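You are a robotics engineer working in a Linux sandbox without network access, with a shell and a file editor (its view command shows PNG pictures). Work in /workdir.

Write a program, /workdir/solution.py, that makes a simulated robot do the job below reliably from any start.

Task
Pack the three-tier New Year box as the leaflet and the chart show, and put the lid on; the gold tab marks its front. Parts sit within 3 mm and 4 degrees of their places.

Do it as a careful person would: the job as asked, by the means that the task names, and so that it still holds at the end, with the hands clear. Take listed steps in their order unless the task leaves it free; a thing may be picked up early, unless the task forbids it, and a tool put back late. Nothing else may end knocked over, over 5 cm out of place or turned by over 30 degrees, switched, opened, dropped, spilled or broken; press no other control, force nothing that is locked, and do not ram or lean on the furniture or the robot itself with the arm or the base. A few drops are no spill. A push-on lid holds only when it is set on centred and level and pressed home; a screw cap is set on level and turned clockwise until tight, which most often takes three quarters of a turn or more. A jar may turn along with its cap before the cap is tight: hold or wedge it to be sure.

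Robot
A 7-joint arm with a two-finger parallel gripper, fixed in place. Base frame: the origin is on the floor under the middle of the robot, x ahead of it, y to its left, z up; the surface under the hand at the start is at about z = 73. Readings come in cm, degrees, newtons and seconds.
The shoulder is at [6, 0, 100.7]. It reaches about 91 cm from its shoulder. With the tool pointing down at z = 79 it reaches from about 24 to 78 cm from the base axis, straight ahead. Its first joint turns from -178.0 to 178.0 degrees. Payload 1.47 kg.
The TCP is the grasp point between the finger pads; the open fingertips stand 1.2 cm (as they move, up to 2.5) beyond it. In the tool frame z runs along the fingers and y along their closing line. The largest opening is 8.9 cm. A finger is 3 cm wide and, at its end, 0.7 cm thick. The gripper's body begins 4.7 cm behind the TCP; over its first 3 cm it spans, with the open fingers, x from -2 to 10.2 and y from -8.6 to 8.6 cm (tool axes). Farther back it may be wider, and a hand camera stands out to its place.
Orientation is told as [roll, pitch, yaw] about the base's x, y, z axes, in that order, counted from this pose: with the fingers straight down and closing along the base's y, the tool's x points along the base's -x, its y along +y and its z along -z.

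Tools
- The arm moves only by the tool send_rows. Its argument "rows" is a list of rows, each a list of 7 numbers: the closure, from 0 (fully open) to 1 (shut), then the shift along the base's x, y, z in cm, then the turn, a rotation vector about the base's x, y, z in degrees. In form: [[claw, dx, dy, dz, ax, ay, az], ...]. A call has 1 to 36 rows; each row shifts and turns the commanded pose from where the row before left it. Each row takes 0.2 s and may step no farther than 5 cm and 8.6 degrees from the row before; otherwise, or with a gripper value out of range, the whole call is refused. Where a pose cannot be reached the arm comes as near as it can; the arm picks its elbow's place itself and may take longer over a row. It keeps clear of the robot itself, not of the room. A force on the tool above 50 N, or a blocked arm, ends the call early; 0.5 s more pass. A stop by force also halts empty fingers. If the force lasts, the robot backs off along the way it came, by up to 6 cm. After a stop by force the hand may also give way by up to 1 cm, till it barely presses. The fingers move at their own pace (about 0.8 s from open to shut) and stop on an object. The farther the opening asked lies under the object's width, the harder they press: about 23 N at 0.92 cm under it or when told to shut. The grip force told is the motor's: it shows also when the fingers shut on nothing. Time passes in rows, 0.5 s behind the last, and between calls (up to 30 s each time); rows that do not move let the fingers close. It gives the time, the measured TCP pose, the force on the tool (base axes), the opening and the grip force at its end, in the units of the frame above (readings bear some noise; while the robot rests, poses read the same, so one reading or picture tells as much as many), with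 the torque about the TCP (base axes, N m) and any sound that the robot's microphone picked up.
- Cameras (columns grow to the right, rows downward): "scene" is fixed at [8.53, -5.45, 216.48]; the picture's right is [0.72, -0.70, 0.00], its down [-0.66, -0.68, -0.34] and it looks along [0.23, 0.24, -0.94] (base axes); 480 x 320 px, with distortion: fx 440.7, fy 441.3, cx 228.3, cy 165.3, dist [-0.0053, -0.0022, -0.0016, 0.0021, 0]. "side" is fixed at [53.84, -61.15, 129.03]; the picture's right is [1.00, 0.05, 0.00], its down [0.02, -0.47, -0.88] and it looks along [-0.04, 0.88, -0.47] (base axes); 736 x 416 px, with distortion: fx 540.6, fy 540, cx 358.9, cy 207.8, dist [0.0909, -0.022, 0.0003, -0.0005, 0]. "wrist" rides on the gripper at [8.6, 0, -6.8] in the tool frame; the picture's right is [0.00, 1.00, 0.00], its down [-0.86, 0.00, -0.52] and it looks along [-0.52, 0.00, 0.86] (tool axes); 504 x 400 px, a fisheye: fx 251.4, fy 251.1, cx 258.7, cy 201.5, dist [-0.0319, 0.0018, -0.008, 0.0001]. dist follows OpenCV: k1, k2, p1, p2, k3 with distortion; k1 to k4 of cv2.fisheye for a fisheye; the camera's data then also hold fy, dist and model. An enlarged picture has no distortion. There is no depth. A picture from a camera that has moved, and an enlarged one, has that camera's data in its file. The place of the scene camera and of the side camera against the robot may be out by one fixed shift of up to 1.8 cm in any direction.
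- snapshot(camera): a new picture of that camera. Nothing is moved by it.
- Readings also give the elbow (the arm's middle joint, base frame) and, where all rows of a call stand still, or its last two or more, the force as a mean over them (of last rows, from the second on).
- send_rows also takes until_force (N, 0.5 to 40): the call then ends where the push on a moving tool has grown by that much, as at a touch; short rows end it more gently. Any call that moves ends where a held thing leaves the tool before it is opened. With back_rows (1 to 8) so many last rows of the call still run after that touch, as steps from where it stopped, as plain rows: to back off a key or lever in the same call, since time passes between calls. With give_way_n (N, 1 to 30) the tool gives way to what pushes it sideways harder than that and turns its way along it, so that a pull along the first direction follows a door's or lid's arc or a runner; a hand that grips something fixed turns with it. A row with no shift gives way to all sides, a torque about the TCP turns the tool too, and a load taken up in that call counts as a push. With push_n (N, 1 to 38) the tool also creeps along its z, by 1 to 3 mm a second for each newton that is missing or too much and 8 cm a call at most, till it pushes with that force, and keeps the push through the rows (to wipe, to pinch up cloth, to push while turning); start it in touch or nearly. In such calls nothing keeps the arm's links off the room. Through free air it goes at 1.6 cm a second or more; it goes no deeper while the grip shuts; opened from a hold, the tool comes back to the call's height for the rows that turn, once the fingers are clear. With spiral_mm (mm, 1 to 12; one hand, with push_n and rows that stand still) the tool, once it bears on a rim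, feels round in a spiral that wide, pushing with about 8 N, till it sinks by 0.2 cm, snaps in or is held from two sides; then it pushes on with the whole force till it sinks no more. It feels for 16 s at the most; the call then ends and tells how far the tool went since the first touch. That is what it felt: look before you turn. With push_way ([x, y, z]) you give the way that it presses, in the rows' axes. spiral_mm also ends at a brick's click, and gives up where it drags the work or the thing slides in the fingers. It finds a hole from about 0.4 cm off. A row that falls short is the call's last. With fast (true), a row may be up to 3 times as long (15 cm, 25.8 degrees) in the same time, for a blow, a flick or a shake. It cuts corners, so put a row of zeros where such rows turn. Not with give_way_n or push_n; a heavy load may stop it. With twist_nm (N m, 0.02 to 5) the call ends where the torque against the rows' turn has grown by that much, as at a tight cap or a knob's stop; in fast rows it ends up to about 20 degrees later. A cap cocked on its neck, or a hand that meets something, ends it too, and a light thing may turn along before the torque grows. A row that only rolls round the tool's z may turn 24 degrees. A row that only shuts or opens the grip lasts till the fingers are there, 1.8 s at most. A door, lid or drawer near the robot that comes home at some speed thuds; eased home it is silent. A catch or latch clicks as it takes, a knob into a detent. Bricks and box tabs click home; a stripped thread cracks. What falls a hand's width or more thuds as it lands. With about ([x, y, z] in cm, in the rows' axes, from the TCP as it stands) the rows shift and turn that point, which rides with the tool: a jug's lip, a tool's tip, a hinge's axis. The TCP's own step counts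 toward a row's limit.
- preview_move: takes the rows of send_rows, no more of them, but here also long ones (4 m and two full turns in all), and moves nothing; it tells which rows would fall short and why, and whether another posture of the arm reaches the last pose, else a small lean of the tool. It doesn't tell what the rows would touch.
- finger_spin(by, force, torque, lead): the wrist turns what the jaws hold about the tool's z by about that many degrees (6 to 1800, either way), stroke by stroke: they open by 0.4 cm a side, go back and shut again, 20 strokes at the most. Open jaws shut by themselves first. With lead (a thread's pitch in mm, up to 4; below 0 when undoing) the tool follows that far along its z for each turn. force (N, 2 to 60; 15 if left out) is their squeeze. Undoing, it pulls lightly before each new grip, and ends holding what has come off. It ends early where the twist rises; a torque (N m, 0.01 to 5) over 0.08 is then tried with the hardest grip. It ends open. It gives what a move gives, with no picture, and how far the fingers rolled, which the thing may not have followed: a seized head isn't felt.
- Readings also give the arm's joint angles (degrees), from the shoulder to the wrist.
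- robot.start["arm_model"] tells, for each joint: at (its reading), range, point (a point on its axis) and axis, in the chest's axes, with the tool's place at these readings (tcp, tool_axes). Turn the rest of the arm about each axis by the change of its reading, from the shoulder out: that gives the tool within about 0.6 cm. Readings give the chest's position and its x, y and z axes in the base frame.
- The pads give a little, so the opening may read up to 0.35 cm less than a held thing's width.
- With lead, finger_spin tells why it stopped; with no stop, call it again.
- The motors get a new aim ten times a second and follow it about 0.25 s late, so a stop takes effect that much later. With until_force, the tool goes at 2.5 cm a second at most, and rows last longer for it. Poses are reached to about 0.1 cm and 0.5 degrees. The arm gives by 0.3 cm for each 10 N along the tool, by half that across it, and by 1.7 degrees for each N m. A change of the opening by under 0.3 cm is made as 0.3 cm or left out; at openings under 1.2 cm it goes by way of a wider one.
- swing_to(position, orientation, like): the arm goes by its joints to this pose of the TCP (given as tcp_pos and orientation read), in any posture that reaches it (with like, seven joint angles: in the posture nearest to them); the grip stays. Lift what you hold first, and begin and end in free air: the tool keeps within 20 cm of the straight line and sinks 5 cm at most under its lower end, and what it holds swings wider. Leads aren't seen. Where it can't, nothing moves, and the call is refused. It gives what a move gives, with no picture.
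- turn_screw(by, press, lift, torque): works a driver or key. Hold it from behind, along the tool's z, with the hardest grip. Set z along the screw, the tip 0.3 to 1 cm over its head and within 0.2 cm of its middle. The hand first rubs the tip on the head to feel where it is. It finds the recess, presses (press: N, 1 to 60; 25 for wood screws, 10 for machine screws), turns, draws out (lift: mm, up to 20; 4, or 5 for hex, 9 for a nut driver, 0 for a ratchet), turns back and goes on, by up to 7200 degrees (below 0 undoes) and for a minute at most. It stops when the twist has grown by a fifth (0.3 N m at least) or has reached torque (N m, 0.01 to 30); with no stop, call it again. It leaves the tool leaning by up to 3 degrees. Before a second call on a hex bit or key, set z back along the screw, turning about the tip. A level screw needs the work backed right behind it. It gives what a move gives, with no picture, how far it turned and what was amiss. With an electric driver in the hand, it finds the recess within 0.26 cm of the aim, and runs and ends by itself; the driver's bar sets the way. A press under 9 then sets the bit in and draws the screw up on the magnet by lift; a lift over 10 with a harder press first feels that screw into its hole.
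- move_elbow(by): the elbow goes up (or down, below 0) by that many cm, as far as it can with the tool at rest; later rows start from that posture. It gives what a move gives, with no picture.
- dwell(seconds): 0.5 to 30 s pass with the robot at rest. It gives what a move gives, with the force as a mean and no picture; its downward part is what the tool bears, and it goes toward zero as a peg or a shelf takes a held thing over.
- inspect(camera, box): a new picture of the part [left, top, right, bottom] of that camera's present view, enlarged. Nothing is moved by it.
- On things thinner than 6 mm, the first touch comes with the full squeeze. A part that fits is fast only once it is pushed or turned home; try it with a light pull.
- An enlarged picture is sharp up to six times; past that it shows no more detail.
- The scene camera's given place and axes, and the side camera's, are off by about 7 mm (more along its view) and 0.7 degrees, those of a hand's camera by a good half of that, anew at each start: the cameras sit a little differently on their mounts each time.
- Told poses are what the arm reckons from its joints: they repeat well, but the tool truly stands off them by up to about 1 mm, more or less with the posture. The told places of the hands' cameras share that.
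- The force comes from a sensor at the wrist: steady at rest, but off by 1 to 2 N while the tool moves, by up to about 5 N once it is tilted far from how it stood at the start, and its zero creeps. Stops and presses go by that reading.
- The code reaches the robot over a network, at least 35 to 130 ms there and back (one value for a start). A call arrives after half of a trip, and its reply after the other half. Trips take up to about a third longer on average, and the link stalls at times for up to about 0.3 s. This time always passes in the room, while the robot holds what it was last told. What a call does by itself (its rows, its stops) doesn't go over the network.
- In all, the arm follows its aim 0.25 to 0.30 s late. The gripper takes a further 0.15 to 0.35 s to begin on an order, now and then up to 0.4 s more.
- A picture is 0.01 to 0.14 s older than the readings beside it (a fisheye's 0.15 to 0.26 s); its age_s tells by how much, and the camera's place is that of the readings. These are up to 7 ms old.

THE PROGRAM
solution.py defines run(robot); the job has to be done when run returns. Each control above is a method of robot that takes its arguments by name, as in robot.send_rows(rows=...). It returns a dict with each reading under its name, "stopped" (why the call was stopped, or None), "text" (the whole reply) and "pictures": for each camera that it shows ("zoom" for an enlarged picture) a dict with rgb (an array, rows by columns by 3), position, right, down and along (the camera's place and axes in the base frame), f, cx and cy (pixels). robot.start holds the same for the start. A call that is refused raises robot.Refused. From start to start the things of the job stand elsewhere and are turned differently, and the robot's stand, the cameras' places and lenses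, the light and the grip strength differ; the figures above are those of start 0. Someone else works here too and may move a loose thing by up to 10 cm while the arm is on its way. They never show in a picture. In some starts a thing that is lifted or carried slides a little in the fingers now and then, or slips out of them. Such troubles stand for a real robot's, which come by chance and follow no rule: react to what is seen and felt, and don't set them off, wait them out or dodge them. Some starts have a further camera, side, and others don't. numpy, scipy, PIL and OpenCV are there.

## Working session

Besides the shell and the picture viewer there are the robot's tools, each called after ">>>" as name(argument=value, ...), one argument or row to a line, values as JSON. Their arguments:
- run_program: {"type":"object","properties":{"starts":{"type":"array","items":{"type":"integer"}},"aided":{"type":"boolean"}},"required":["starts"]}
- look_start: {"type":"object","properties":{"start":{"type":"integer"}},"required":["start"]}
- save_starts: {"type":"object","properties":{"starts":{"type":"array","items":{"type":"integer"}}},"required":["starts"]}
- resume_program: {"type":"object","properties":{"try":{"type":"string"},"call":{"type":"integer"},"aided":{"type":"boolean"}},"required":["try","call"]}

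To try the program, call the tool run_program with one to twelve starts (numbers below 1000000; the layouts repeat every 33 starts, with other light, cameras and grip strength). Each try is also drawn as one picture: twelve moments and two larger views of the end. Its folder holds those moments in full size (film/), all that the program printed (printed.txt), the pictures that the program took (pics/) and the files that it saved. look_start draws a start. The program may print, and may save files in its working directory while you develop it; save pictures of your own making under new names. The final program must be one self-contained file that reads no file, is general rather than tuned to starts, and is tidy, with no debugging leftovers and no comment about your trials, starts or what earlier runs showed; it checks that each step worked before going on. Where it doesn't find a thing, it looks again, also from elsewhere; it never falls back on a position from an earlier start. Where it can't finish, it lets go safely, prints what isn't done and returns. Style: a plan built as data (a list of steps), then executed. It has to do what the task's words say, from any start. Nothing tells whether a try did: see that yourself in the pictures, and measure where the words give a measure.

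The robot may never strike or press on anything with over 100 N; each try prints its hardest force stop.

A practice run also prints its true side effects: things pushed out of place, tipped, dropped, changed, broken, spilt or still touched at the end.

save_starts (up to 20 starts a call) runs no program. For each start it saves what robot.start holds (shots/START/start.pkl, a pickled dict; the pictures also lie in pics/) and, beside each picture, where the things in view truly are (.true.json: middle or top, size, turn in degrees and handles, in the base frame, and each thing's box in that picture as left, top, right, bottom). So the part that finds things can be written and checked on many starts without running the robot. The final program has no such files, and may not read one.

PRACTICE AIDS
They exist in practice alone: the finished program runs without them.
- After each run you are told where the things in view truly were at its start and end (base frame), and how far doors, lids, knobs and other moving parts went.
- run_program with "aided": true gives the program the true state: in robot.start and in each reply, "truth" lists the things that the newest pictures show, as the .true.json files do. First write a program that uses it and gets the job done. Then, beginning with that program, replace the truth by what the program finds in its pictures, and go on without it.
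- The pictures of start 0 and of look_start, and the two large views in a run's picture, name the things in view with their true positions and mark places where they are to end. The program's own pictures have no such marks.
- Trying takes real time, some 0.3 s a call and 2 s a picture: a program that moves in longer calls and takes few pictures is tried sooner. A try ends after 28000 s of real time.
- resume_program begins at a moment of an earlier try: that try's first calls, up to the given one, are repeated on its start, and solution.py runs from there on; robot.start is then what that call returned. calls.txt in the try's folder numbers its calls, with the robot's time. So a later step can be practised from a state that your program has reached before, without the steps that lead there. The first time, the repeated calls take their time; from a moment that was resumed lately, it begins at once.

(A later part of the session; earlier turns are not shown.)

View /workdir/view/m1.png

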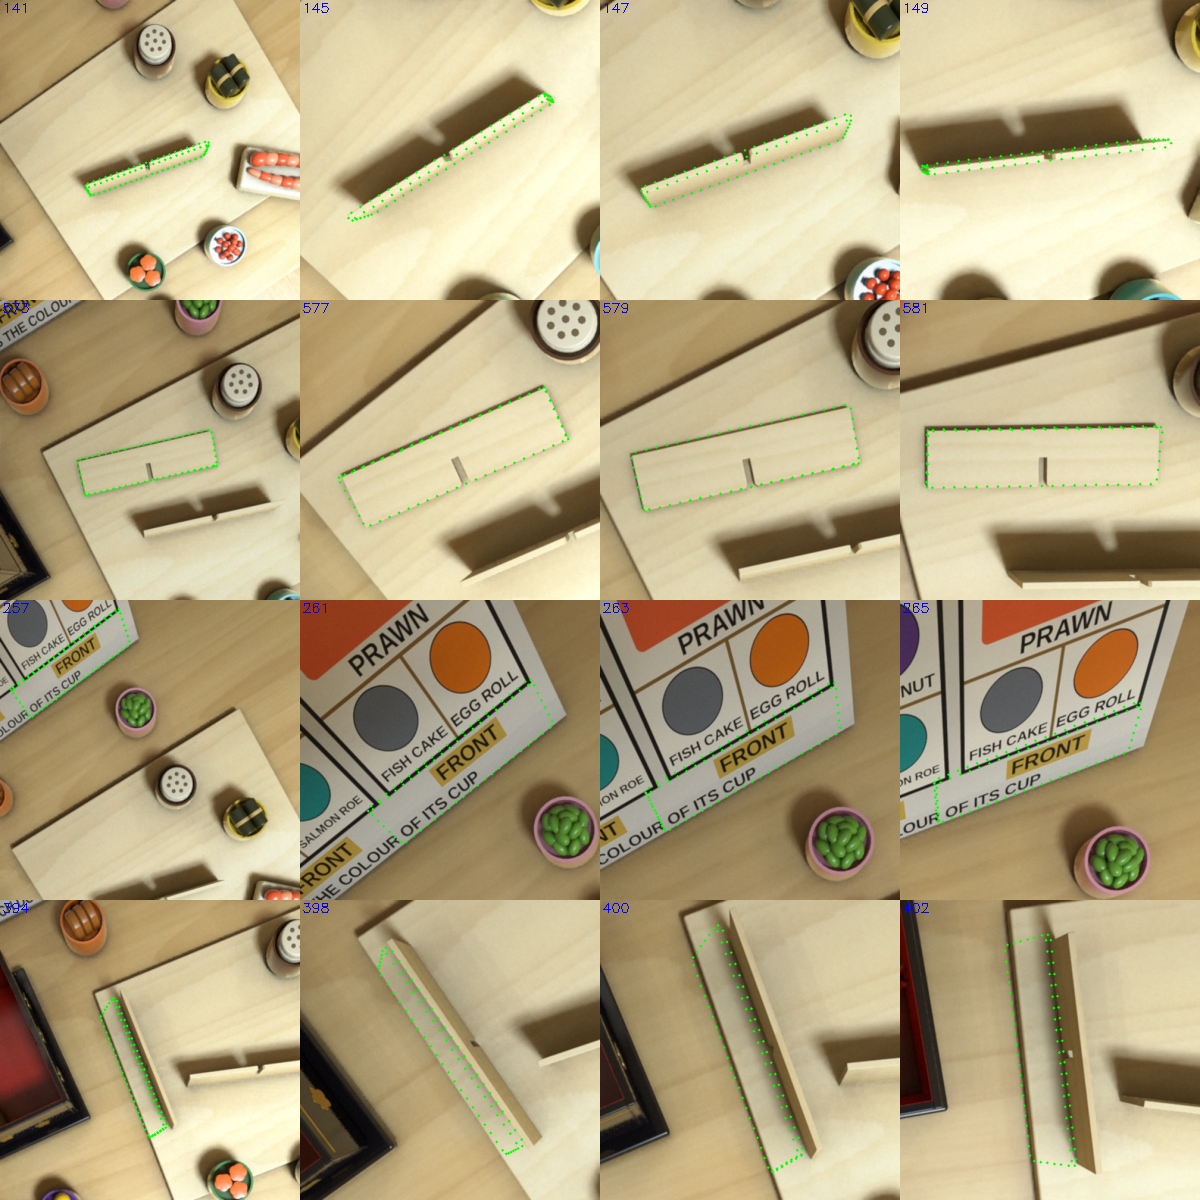

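View /workdir/view/m.png

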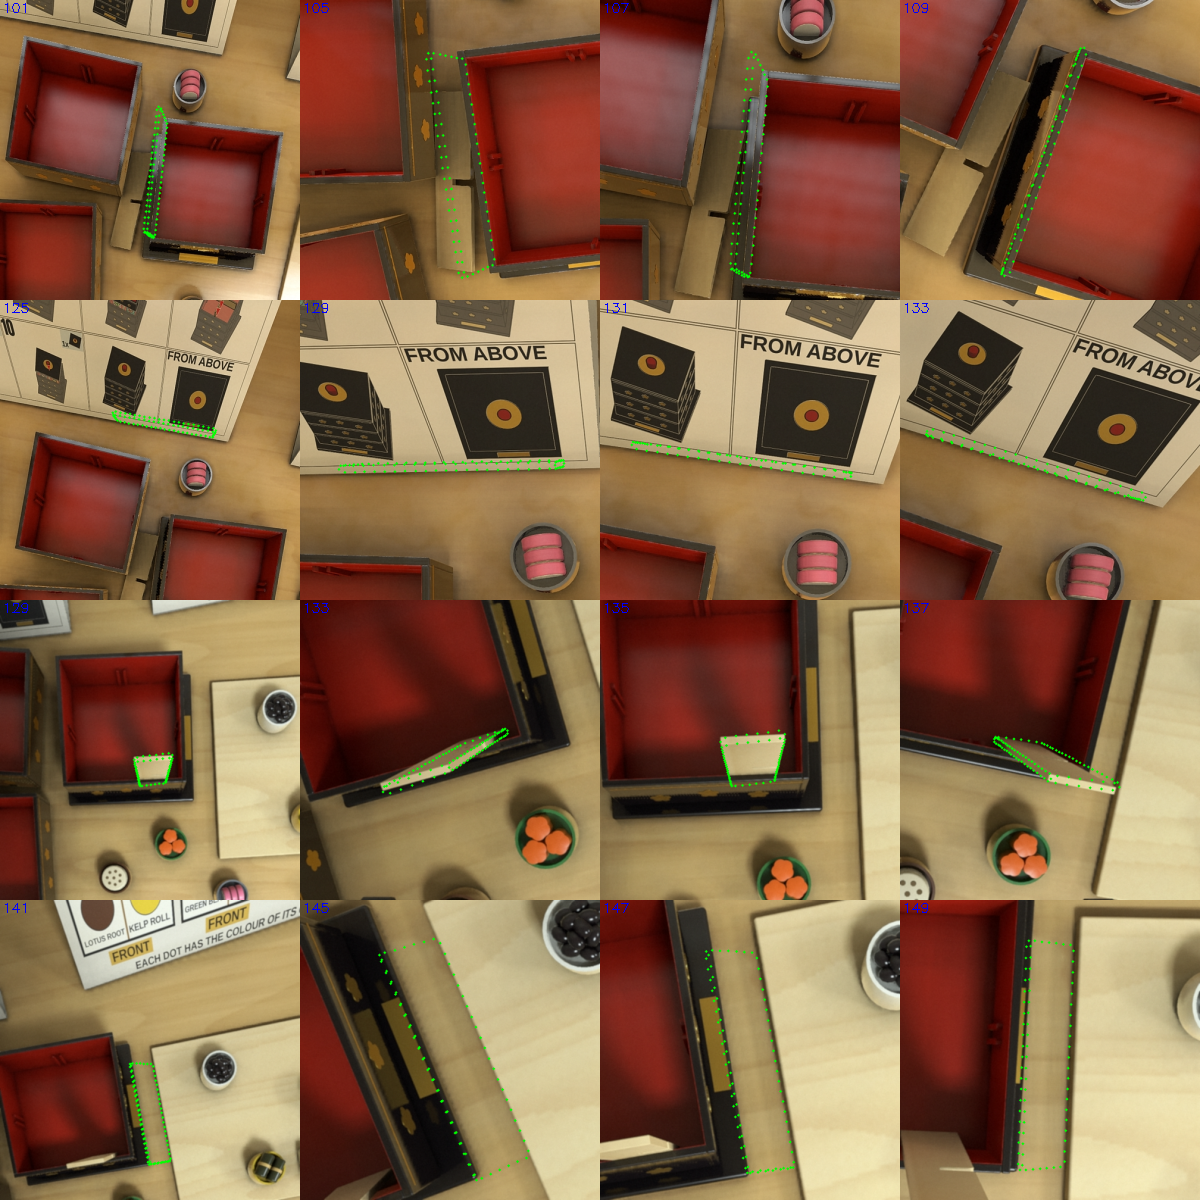

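```bash
cd /workdir && wc -l src/*.py dev/*.py && cat src/00_head.py src/10_geometry.py src/20_arm.py
```

```text
    41 src/00_head.py
   127 src/10_geometry.py
    89 src/20_arm.py
   194 src/30_camera.py
   144 src/35_edges.py
   117 src/37_search.py
   452 src/40_parts.py
   235 src/50_room.py
   188 src/60_hand.py
   195 src/70_finder.py
   293 src/80_packer.py
    48 src/90_plan.py
     2 dev/cfg.py
    29 dev/collect.py
    22 dev/data.py
    90 dev/debug.py
    28 dev/drops.py
   370 dev/e50.py
   273 dev/e51.py
   152 dev/e52.py
     3 dev/ed.py
    22 dev/exp1.py
    81 dev/exp_phys.py
   111 dev/exp_phys2.py
     9 dev/exp_survey.py
    33 dev/harness.py
    37 dev/inject.py
    61 dev/lib0.py
    52 dev/meas.py
    23 dev/meas2.py
    32 dev/meas3.py
     9 dev/meas4.py
    16 dev/meas5.py
    14 dev/mont.py
     8 dev/mos.py
    33 dev/off.py
    12 dev/offs.py
    17 dev/ov.py
     1 dev/res.py
    13 dev/rs.py
     8 dev/show.py
    11 dev/slips.py
    41 dev/state.py
    14 dev/t1.py
    25 dev/t10.py
    36 dev/t11.py
    10 dev/t12.py
     9 dev/t13.py
    54 dev/t14.py
    17 dev/t15.py
     9 dev/t16.py
     9 dev/t17.py
    15 dev/t18.py
    22 dev/t19.py
    19 dev/t2.py
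    22 dev/t20.py
    22 dev/t21.py
    16 dev/t22.py
     9 dev/t23.py
    10 dev/t24.py
    18 dev/t25.py
    25 dev/t26.py
    14 dev/t27.py
    27 dev/t28.py
    23 dev/t3.py
    24 dev/t30.py
    24 dev/t31.py
    40 dev/t4.py
    48 dev/t40.py
    14 dev/t41.py
    27 dev/t42.py
    27 dev/t43.py
    15 dev/t44.py
    18 dev/t45.py
    24 dev/t46.py
     7 dev/t47.py
    14 dev/t48.py
    17 dev/t49.py
    12 dev/t5.py
     9 dev/t50.py
    12 dev/t51.py
    15 dev/t52.py
    10 dev/t6.py
     8 dev/t7.py
    30 dev/t8.py
    15 dev/t9.py
    14 dev/taps.py
     7 dev/tr2.py
     6 dev/trace.py
    18 dev/tru.py
     9 dev/truth.py
  4625 total
"""Packs the three-tier New Year box. Lengths are in cm, angles in degrees, forces in N."""
import contextlib
import copy
import itertools
import math
from dataclasses import dataclass, replace
from functools import cached_property

import cv2
import numpy as np
from scipy import ndimage
from scipy.optimize import least_squares, linear_sum_assignment
from scipy.spatial import ConvexHull
from scipy.spatial.transform import Rotation

TABLE = 73.0
SHOULDER = np.array([6.0, 0.0, 100.7])


class Trouble(Exception):
    """Something did not work, and may work at another go."""


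class Stuck(Trouble):
    """The arm did not get to its goal."""


class HemmedIn(Trouble):
    """There is no room to get at a part."""


class Missing(Trouble):
    """A part was not found anywhere."""


class NotThere(Trouble):
    """A part is not where it was last seen."""


class Dropped(NotThere):
    """The held part has left the fingers."""
# ---------------------------------------------------------------- geometry

UP = np.array([0.0, 0.0, 1.0])
FINGERS_DOWN = np.diag([1.0, -1.0, -1.0])


def wrap(angle, period=360.0):
    return (angle + period / 2) % period - period / 2


def toward(angle):
    return np.array([math.cos(math.radians(angle)), math.sin(math.radians(angle)), 0.0])


def bearing(vector):
    return math.degrees(math.atan2(vector[1], vector[0]))


def turn(vector):
    return Rotation.from_rotvec(np.array(vector, float), degrees=True).as_matrix()


def turn_of(matrix):
    return Rotation.from_matrix(matrix).as_rotvec(degrees=True)


def frame(position=(0, 0, 0), axes=None, yaw=0.0):
    pose = np.eye(4)
    pose[:3, :3] = turn(UP * yaw) if axes is None else axes
    pose[:3, 3] = position
    return pose


def carry(pose, points):
    return np.asarray(points, float) @ pose[:3, :3].T + pose[:3, 3]


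def carry_all(poses, points):
    return points @ poses[:, :3, :3].transpose(0, 2, 1) + poses[:, None, :3, 3]


def shifted(pose, shift):
    return frame(pose[:3, 3] + shift, pose[:3, :3])


def raised(pose, height):
    return shifted(pose, UP * max(0.0, height - pose[2, 3]))


def turned(pose, yaw):
    return pose @ frame(yaw=yaw)


def nudged(pose, step):
    """The pose moved by a shift and a turn, both in its own axes."""
    return pose @ frame(step[:3], turn(step[3:]))


def yaw_of(pose):
    return bearing(pose[:3, 0])


def tilt_of(pose):
    return math.degrees(math.acos(min(1.0, abs(pose[2, 2]))))


def levelled(pose, within):
    """The pose with its steepest axis set plumb, if that leans by less than so much."""
    axis = max(np.r_[pose[:3, :3].T, -pose[:3, :3].T], key=lambda axis: axis[2])
    lean = math.degrees(math.acos(min(1.0, axis[2])))
    return frame(pose[:3, 3], turn(lean_toward(bearing(axis), lean)) @ pose[:3, :3]) if lean < within else pose


def apart(a, b):
    return math.hypot(a[0] - b[0], a[1] - b[1])


def angle_between(a, b):
    return float(np.linalg.norm(turn_of(a[:3, :3].T @ b[:3, :3])))


def backed(hand, by):
    """A hand pose moved level, away from its camera's side."""
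    return shifted(hand, -toward(heading_and_lean(hand)[0]) * by)


def hand_at(position, heading, lean=(0, 0, 0)):
    """A hand pose: its camera stands toward heading, and lean turns it from the vertical."""
    return frame(position, turn(lean) @ turn(UP * heading) @ FINGERS_DOWN)


def lean_toward(direction, angle):
    """The lean that swings the fingertips toward a direction."""
    return toward(direction - 90) * angle


def heading_and_lean(hand):
    axis = np.cross(-UP, hand[:3, 2])
    lean = axis / max(np.linalg.norm(axis), 1e-9) * tilt_of(hand)
    return bearing(turn(-lean) @ hand[:3, 0]), lean


def ring(radius, height, step=15):
    return [toward(angle) * radius + UP * height for angle in range(0, 360, step)]


def corners(low, high):
    return np.array(list(itertools.product(*zip(low, high))), float)


def clearance(points, pose, blocks, most):
    """How near some points come to the blocks of a body at a pose; most, if they stay farther off."""
    local, blocks = carry(np.linalg.inv(pose), points), np.array(blocks, float)
    local = local[((local > blocks.min((0, 1)) - most) & (local < blocks.max((0, 1)) + most)).all(1)]
    beyond = np.abs(local[:, None] - blocks.mean(1)) - np.ptp(blocks, axis=1) / 2
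    return np.linalg.norm(np.maximum(beyond, 0), axis=-1).min(initial=most)


def skin(blocks, spacing=0.6):
    """Points all over the faces of some blocks."""
    points = []
    for low, high in blocks:
        grid = np.stack(np.meshgrid(*[np.linspace(a, b, 2 + int(abs(b - a) / spacing)) for a, b in zip(low, high)]), -1)
        outer = np.ones(grid.shape[:3], bool)
        outer[1:-1, 1:-1, 1:-1] = False
        points.append(grid[outer])
    return np.concatenate(points)
# ---------------------------------------------------------------- arm

WIDEST = 8.88
READ_AXES = np.diag([-1.0, 1.0, -1.0])


def azimuth(position):
    return bearing(np.asarray(position) - SHOULDER)


def polar(hand):
    """Azimuth, radius, height, wrist roll and lean of a hand pose, as seen from the shoulder."""
    heading, lean = heading_and_lean(hand)
    angle = azimuth(hand[:3, 3])
    return np.r_[angle, apart(hand[:3, 3], SHOULDER), hand[2, 3], wrap(angle - heading), turn(-UP * angle) @ lean]


def from_polar(state):
    angle, radius, height, roll = state[:4]
    position = SHOULDER * [1, 1, 0] + toward(angle) * radius + UP * height
    return hand_at(position, angle - roll, turn(UP * angle) @ state[4:])


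class Arm:
    """Moves the hand and keeps its latest readings. Rows add to the commanded pose, which aim keeps track of."""

    def __init__(self, robot):
        self.robot = robot
        self.claw = 0.0
        self.read(robot.start)

    def read(self, reply):
        axes = Rotation.from_euler("xyz", reply["orientation"], degrees=True).as_matrix()
        self.pose = self.aim = frame(reply["tcp_pos"], axes @ READ_AXES)
        self.gap = reply["finger_gap"]
        self.joints = reply["joint angles"]
        self.stopped = reply["stopped"]

    def follow(self, poses, rest=1, **options):
        """Goes through the poses, a row for each. Tells whether it got through unstopped."""
        rows, last = [], self.aim
        for pose in list(poses) + [poses[-1]] * rest:
            step = np.r_[pose[:3, 3] - last[:3, 3], turn_of(pose[:3, :3] @ last[:3, :3].T)]
            pieces = max(1, math.ceil(np.linalg.norm(step[:3]) / 4.9), math.ceil(np.linalg.norm(step[3:]) / 8.5))
            rows += [[self.claw] + [float(v) for v in step / pieces]] * pieces
            last = pose
        for first in range(0, len(rows), 36):
            self.read(self.robot.send_rows(rows=rows[first:first + 36], **options))
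            if self.stopped:
                return False
        miss = np.linalg.inv(last) @ self.pose
        self.aim = nudged(last, 0.25 * np.r_[miss[:3, 3].clip(-0.15, 0.15), turn_of(miss[:3, :3]).clip(-0.6, 0.6)])
        return True

    def line(self, goal, pace=3.0, start=None):
        """Poses on the straight way to the goal, pace apart."""
        start = self.pose if start is None else start
        shift, spin = goal[:3, 3] - start[:3, 3], turn_of(goal[:3, :3] @ start[:3, :3].T)
        count = max(1, math.ceil(np.linalg.norm(shift) / pace), math.ceil(np.linalg.norm(spin) / min(8.0, 5 * pace)))
        return [frame(start[:3, 3] + shift * k / count, turn(spin * k / count) @ start[:3, :3]) for k in range(1, count + 1)]

    def arc(self, goal, pace=4.0, start=None):
        """Poses on a way to the goal that keeps away from the shoulder, and the wrist off its stop."""
        start = self.pose if start is None else start
        a, b = polar(start), polar(goal)
        length = math.hypot(math.radians(b[0] - a[0]) * max(a[1], b[1]), *(b[1:3] - a[1:3]))
        spin = abs(b[0] - b[3] - a[0] + a[3]) + np.linalg.norm(b[4:] - a[4:])
        count, poses = max(1, math.ceil(length / pace), math.ceil(spin / 8.0)), []
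        for share in np.arange(1, count + 1) / count:
            state, chord = a + (b - a) * share, start[:3, 3] + (goal[:3, 3] - start[:3, 3]) * share
            state[:2] = azimuth(chord), max(apart(chord, SHOULDER), min(a[1], b[1], 45.0))
            poses.append(from_polar(state))
        return poses

    def set_opening(self, opening):
        """Sets the opening that the next rows ask for."""
        self.claw = float(np.clip(1 - opening / WIDEST, 0, 1))

    def move_fingers(self, opening):
        self.set_opening(opening)
        self.follow([self.aim], rest=0)

    def square_up(self):
        """Swings to a high pose with the elbow on top."""
        angle = azimuth(self.pose[:3, 3])
        pose = from_polar(np.r_[angle, 45, 105, 0, 0, 0, 0])
        orientation = Rotation.from_matrix(pose[:3, :3] @ READ_AXES).as_euler("xyz", degrees=True)
        self.read(self.robot.swing_to(position=pose[:3, 3].tolist(), orientation=orientation.tolist(),
                                      like=[angle, 0, 0, 105, 0, 75, 0]))
```

```bash
cd /workdir && cat src/30_camera.py src/35_edges.py
```

```text
# ---------------------------------------------------------------- pictures


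def fingertip(gap):
    """How far the fingertips stand beyond the TCP at an opening."""
    return float(np.interp(gap, [0.0, 2.0, 3.5, 4.9, 6.5, 7.8, WIDEST], [2.5, 2.48, 2.4, 2.25, 1.95, 1.6, 1.2]))


def finger_blocks(gap):
    """Pad, back rib and links of each finger, as opposite corners in the hand's axes."""
    tip, half = fingertip(gap), gap / 2
    blocks = [((-1.6, half, tip - 4.1), (1.6, half + 0.7, tip)),
              ((-0.8, half + 0.7, tip - 4.4), (0.8, half + 1.4, tip - 0.85))]
    blocks += [((-1.7, half, -7.0), (1.7, min(half + out, 8.6), tip - back)) for out, back in ((2.3, 4.1), (3.4, 4.9), (4.3, 5.7), (5.2, 6.5))]
    return [(np.multiply(low, (1, side, 1)), np.multiply(high, (1, side, 1))) for low, high in blocks for side in (1, -1)]


class View:
    """A picture of the hand camera, with the place that it was taken from."""

    def __init__(self, picture, hand, gap, camera):
        self.rgb = picture["rgb"].astype(np.float32)
        self.focus = np.array([picture["f"], picture.get("fy", picture["f"])])
        self.middle = np.array([picture["cx"], picture["cy"]])
        self.bend = picture["dist"] if picture.get("model") == "fisheye" else None
        self.axes = hand[:3, :3].T @ np.c_[picture["right"], picture["down"], picture["along"]]
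        self.hand, self.gap, self.camera = hand, gap, camera
        self.clear = self.outside_hand()

    @property
    def pose(self):
        return self.hand @ frame(self.camera.seat + self.camera.error[:3], turn(self.camera.error[3:]) @ self.axes)

    @property
    def eye(self):
        return self.pose[:3, 3]

    def bent(self, angle):
        return angle * np.polyval(np.r_[self.bend[::-1], 1.0], angle ** 2)

    def project(self, points):
        pose = self.pose
        local = (np.asarray(points, float) - pose[:3, 3]) @ pose[:3, :3]
        if self.bend is None:
            return local[..., :2] / np.maximum(local[..., 2:], 0.3) * self.focus + self.middle
        across = np.maximum(np.linalg.norm(local[..., :2], axis=-1, keepdims=True), 1e-9)
        angle = np.minimum(np.arctan2(across, local[..., 2:]), 1.3)
        return local[..., :2] / across * self.bent(angle) * self.focus + self.middle

    def rays(self):
        """The direction in which each pixel looks."""
        offsets = (np.dstack(np.indices(self.rgb.shape[:2])[::-1]) - self.middle) / self.focus
        across, angles = np.linalg.norm(offsets, axis=-1, keepdims=True) + 1e-9, np.linspace(0, 1.3, 131)
        angle = np.arctan(across) if self.bend is None else np.interp(across, self.bent(angles), angles)
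        return np.dstack([offsets / across * np.sin(angle), np.cos(angle)]) @ self.pose[:3, :3].T

    def outline(self, points):
        """The pixels that a convex body covers."""
        mask = np.zeros(self.rgb.shape[:2], np.uint8)
        hull = cv2.convexHull(np.clip(self.project(points), -3000, 3000).round().astype(np.int32))
        return cv2.fillConvexPoly(mask, hull, 1) > 0

    def outside_hand(self):
        """The pixels that show the room, not the hand or the lens's dark edge."""
        clear = np.ones(self.rgb.shape[:2], bool)
        for low, high in finger_blocks(self.gap):
            low, high = np.minimum(low, high) - 0.25, np.maximum(low, high) + 0.25
            clear &= ~self.outline(carry(self.hand, corners(low, high)))
        if self.bend is not None:
            rows, columns = np.indices(clear.shape)
            clear &= (np.hypot(columns - self.middle[0], rows - self.middle[1]) < 0.93 * self.focus[0]) & (rows < 360)
        return clear

    def without(self, points):
        """This view less the pixels that a convex body covers."""
        view = copy.copy(self)
        view.clear = self.clear & ~self.outline(points)
        return view

    def distances(self, bodies):
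        """For each pixel, how far its ray runs to the first block of some posed bodies."""
        rays, nearest = self.rays(), np.full(self.clear.shape, np.inf)
        for pose, blocks in bodies:
            for block in np.array(blocks, float):
                covered = self.outline(carry(pose, corners(*block)))
                ends = (block[:, None] - carry(np.linalg.inv(pose), self.eye)) / (rays[covered] @ pose[:3, :3] + 1e-9)
                nearest[covered] = np.minimum(nearest[covered], ends.min(0).max(-1))
        return nearest

    def read(self, pixels, layer):
        shape = pixels.shape[:-1]
        pixels = pixels.reshape(-1, shape[-1], 2).astype(np.float32)
        values = cv2.remap(layer, pixels[..., 0], pixels[..., 1], cv2.INTER_LINEAR)
        return values.reshape(shape + layer.shape[2:])

    def logs(self, points):
        """The log colours that this view shows at some points."""
        return np.log(self.read(self.project(points), self.rgb) + 10)


class Camera:
    """The hand camera and what is known of its seat on the hand."""

    def __init__(self, robot, arm):
        self.robot, self.arm = robot, arm
        picture = robot.start["pictures"]["wrist"]
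        self.seat = carry(np.linalg.inv(arm.pose), picture["position"])
        self.error = np.zeros(6)
        self.first = View(picture, arm.pose, arm.gap, self)

    def wide(self):
        return View(self.robot.snapshot(camera="wrist")["pictures"]["wrist"], self.arm.pose, self.arm.gap, self)

    def close(self, points):
        """An enlarged picture round the points, or a plain one where that shows them larger."""
        in_hand = carry(np.linalg.inv(self.arm.pose), points)
        pixels = self.first.project(carry(self.first.hand, in_hand))
        limits = np.array(self.first.rgb.shape[1::-1])
        half = np.clip(np.ptp(pixels, axis=0).max() / 2, 40, limits.min() / 2 - 1)
        middle = np.clip((pixels.min(0) + pixels.max(0)) / 2, half, limits - half - 1)
        box = [int(v) for v in np.r_[middle - half, middle + half]]
        picture = self.robot.inspect(camera="wrist", box=box)["pictures"]["zoom"] if half < 160 else {"f": 0}
        return View(picture, self.arm.pose, self.arm.gap, self) if picture["f"] > self.first.focus[0] else self.wide()


class Sheet:
    """A square of a plane, in cells, that pictures are laid out on."""

    def __init__(self, pose, half, cell):
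        steps = np.arange(-round(half / cell), round(half / cell) + 1) * cell
        x, y = np.meshgrid(steps, steps)
        self.cell, self.points = cell, carry(pose, np.stack([x, y, 0 * x], -1))
        self.pose, self.half = pose, steps[-1]

    def distance_from(self, position):
        return np.linalg.norm(self.points[..., :2] - position[:2], axis=-1)

    def laid_out(self, views):
        """The log colours of the views on this sheet, each cell mostly from the view that looks straightest at it."""
        total, weights = np.zeros(self.points.shape), np.zeros(self.points.shape[:2])
        for view in views:
            pixels, rays = view.project(self.points), self.points - view.eye
            inside = view.read(pixels, cv2.distanceTransform(view.clear.astype(np.uint8), cv2.DIST_L2, 3))
            weight = (np.abs(rays @ self.pose[:3, 2]) / np.linalg.norm(rays, axis=-1)) ** 24 * np.minimum(inside / 8, 1)
            total += weight[..., None] * np.log(view.read(pixels, view.rgb) + 10)
            weights += weight
        unseen = weights < 1e-12
        nearest = tuple(ndimage.distance_transform_edt(unseen, return_distances=False, return_indices=True))
        return (total / np.maximum(weights, 1e-12)[..., None]).astype(np.float32)[nearest]

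    def best_places(self, layers, stencil, yaws, allowed, count=1, spacing=4.0):
        """Scores and poses of the allowed places where a stencil matches the layers best."""
        grid = Sheet(frame(), min(11.0, self.half), self.cell).points
        scores = []
        for yaw in yaws:
            local = grid @ turn(UP * yaw)
            weights = stencil(local[..., 0], local[..., 1])
            scores.append(sum(filtered(layer, weight) for layer, weight in zip(layers, weights)))
        best, places = np.where(allowed, np.max(scores, axis=0), -np.inf), []
        for _ in range(count):
            row, column = np.unravel_index(best.argmax(), best.shape)
            yaw = yaws[int(np.argmax([score[row, column] for score in scores]))]
            places.append((float(best[row, column]), frame(self.points[row, column], self.pose[:3, :3] @ turn(UP * yaw))))
            best[self.distance_from(self.points[row, column]) < spacing] = -np.inf
        return places


def filtered(layer, weights):
    return cv2.filter2D(layer, -1, np.float32(weights))


def mean_over(region):
    return region / region.sum()


def redness(logs):
    return logs[..., 0] - logs[..., 1]


def yellowness(logs):
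    return logs[..., 1] - logs[..., 2]


def tones(logs):
    return np.stack([logs[..., 1], redness(logs), yellowness(logs)], -1)


def slopes(logs, cell, blur):
    """The colour gradient's strength (0 to 1) and its direction, as cosine and sine of twice the angle."""
    smooth = tones(cv2.GaussianBlur(logs, (0, 0), blur / cell)) * np.float32([1.0, 1.5, 1.5])
    down, right = np.gradient(smooth, cell, axis=(0, 1))
    energy = (right ** 2 + down ** 2).sum(-1)
    parts = energy, (right ** 2 - down ** 2).sum(-1), 2 * (right * down).sum(-1)
    return [np.float32(part / (energy + 0.004 / blur ** 2)) for part in parts]
# ---------------------------------------------------------------- fitting edges

RED, PALE, GOLD = (1.0, -1.0, 0.0), (0.3, 0.5, 0.2), (0.5, 0.5, -1.0)


@dataclass
class Edge:
    """Points of an edge; the colour mix `rising` grows along `across`, or any colour changes there if it is None."""
    points: np.ndarray
    along: np.ndarray
    across: np.ndarray
    rising: tuple = None


def straight(start, end, across, rising, spacing=0.35):
    count = max(3, round(np.linalg.norm(np.subtract(end, start)) / spacing))
    along = np.subtract(end, start) / np.linalg.norm(np.subtract(end, start))
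    return Edge(np.linspace(start, end, count), np.tile(along, (count, 1)), np.tile(across, (count, 1)), rising)


def circle(radius, height, rising, angles=np.arange(0, 360, 6)):
    out = np.array([toward(angle) for angle in angles])
    return Edge(out * radius + UP * height, np.cross(UP, out), -out, rising)


def square(half, height, rising, inward=True):
    sides = [(toward(angle), toward(angle + 90)) for angle in (0, 90, 180, 270)]
    return [straight(out * half + UP * height - side * (half - 0.4), out * half + UP * height + side * (half - 0.4),
                     -out if inward else out, rising) for out, side in sides]


def silhouette(eye, middles, radii, bearings, rising):
    """For each ball, the point of its outline that lies toward a bearing."""
    rays = (eye - middles) / np.linalg.norm(eye - middles, axis=1, keepdims=True)
    along = np.cross(rays, [toward(angle) for angle in bearings])
    along /= np.linalg.norm(along, axis=1, keepdims=True)
    out = np.cross(along, rays)
    return Edge(middles + out * radii[:, None], along, -out, rising)


@dataclass
class Marks:
    """Where one view shows the edge points of a part."""
    view: View
    points: np.ndarray
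    pixels: np.ndarray
    normals: np.ndarray
    spread: np.ndarray
    looked_for: int

    def misses(self, pose):
        return ((self.view.project(carry(pose, self.points)) - self.pixels) * self.normals).sum(1) / self.spread


def trace(view, pose, edge, reach, slack):
    """Looks across an edge, up to reach each way, for the step in the picture."""
    points = carry(pose, edge.points)
    pixels = view.project(points)
    along, across = (view.project(points + 0.02 * way @ pose[:3, :3].T) - pixels for way in (edge.along, edge.across))
    along /= np.maximum(np.linalg.norm(along, axis=1, keepdims=True), 1e-9)
    normals = along[:, ::-1] * [1, -1]
    normals *= np.where((normals * across).sum(1) < 0, -1, 1)[:, None]
    scale = view.focus[0] / np.linalg.norm(points - view.eye, axis=1)
    span = np.maximum(reach * scale, 2.0)
    steps = np.arange(-math.ceil(span.max()) - 4, math.ceil(span.max()) + 4.1, 0.5)
    lines = pixels[:, None] + normals[:, None] * steps[:, None]
    sideways = along[:, None] * np.clip(0.06 * scale, 0.7, 3.0)[:, None, None]
    colours = np.mean([view.read(lines + sideways * k, view.rgb) for k in (-1, -0.5, 0, 0.5, 1)], axis=0)
    change = 2 * ndimage.gaussian_filter1d(colours, 1.8, axis=1, order=1, mode="nearest")
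    change = np.linalg.norm(change, axis=-1) / 1.7 if edge.rising is None else change @ edge.rising
    peaks = (change > np.roll(change, 1, 1)) & (change >= np.roll(change, -1, 1)) & (np.abs(steps) <= span[:, None])
    best = np.where(peaks, change * np.exp(-0.5 * (steps / span[:, None]) ** 2), 0).argmax(1).clip(1, len(steps) - 2)
    rows = np.arange(len(points))
    before, peak, after = (change[rows, best + k] for k in (-1, 0, 1))
    offset = steps[best] + 0.25 * (after - before) / np.maximum(2 * peak - before - after, 1e-6)
    found = pixels + normals * offset[:, None]
    clear = view.clear.astype(np.float32)
    shown = view.read(pixels[None], clear)[0] > 0.99
    good = shown & peaks[rows, best] & (peak > 1.5) & (view.read(found[None], clear)[0] > 0.99)
    spread = np.hypot(0.3 + 2.0 / np.maximum(peak, 1.5), slack * scale)
    return edge.points[good], found[good], normals[good], spread[good], int(shown.sum())


def marks(view, part, pose, reach):
    eye = carry(np.linalg.inv(pose), view.eye)
    *columns, looked_for = zip(*(trace(view, pose, edge, reach, part.slack) for edge in part.edges(eye)))
    return Marks(view, *(np.concatenate(column) for column in columns), sum(looked_for))


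def softened(misses, scale):
    """Residuals whose squares sum to a loss that lets outliers go."""
    return np.sign(misses) * scale * np.sqrt(np.log1p((misses / scale) ** 2))


def support_of(found, pose):
    return sum((np.abs(m.misses(pose)) < 2).sum() for m in found) / max(30, sum(m.looked_for for m in found))


def fit(part, views, guess, freedom, reaches=(0.6, 0.3, 0.15, 0.08)):
    """The pose near a guess at which the part's edges lie on the pictures, and the share of them that do.

    freedom tells how far the guess may be out, in shift and turn along its own axes."""
    freedom = np.asarray(freedom, float)
    free, step = freedom > 0, np.zeros(6)

    def posed(values):
        step[free] = values * freedom[free]
        return nudged(guess, step)

    values = np.zeros(free.sum())
    for reach in reaches:
        found = [marks(view, part, posed(values), reach) for view in views]
        values = least_squares(
            lambda v: np.concatenate([softened(m.misses(posed(v)), 1.0 + 8 * reach) for m in found] + [3 * v]),
            values, max_nfev=12).x
    return posed(values), support_of(found, posed(values))


def best_of(fits):
    return max(fits, key=lambda found: found[1])


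def calibrate(camera, part, views):
    """Finds the camera's true seat, and with it the place of a level part whose height is known. Gives the support."""
    guess, slack, results = part.pose, np.array([2.0, 2.0, 5.0, 0.4, 0.4, 0.4, 0.6, 0.6, 0.6]), []

    def misses(trial, found, scale):
        x, y, yaw, *error = trial * slack
        camera.error, part.pose = np.array(error), nudged(guess, [x, y, 0, 0, 0, yaw])
        return np.concatenate([softened(m.misses(part.pose), scale) for m in found] + [3 * trial])

    for box, seat in itertools.product([0 * UP] + ring(0.7, 0, 60), [0 * UP] + ring(0.6, 0, 90)):
        values, found = np.r_[box, seat, 0, 0, 0] / slack, []
        for reach in (0.9, 0.5, 0.25, 0.12, 0.08):
            misses(values, [], 1.0)
            found = [marks(view, part, part.pose, reach) for view in views]
            values = least_squares(misses, values, args=(found, 1.0 + 8 * reach), max_nfev=15).x
        misses(values, [], 1.0)
        results.append((values, support_of(found, part.pose)))
        if results[-1][1] > 0.9:
            break
    values, support = best_of(results)
    misses(values, [], 1.0)
    return support
```

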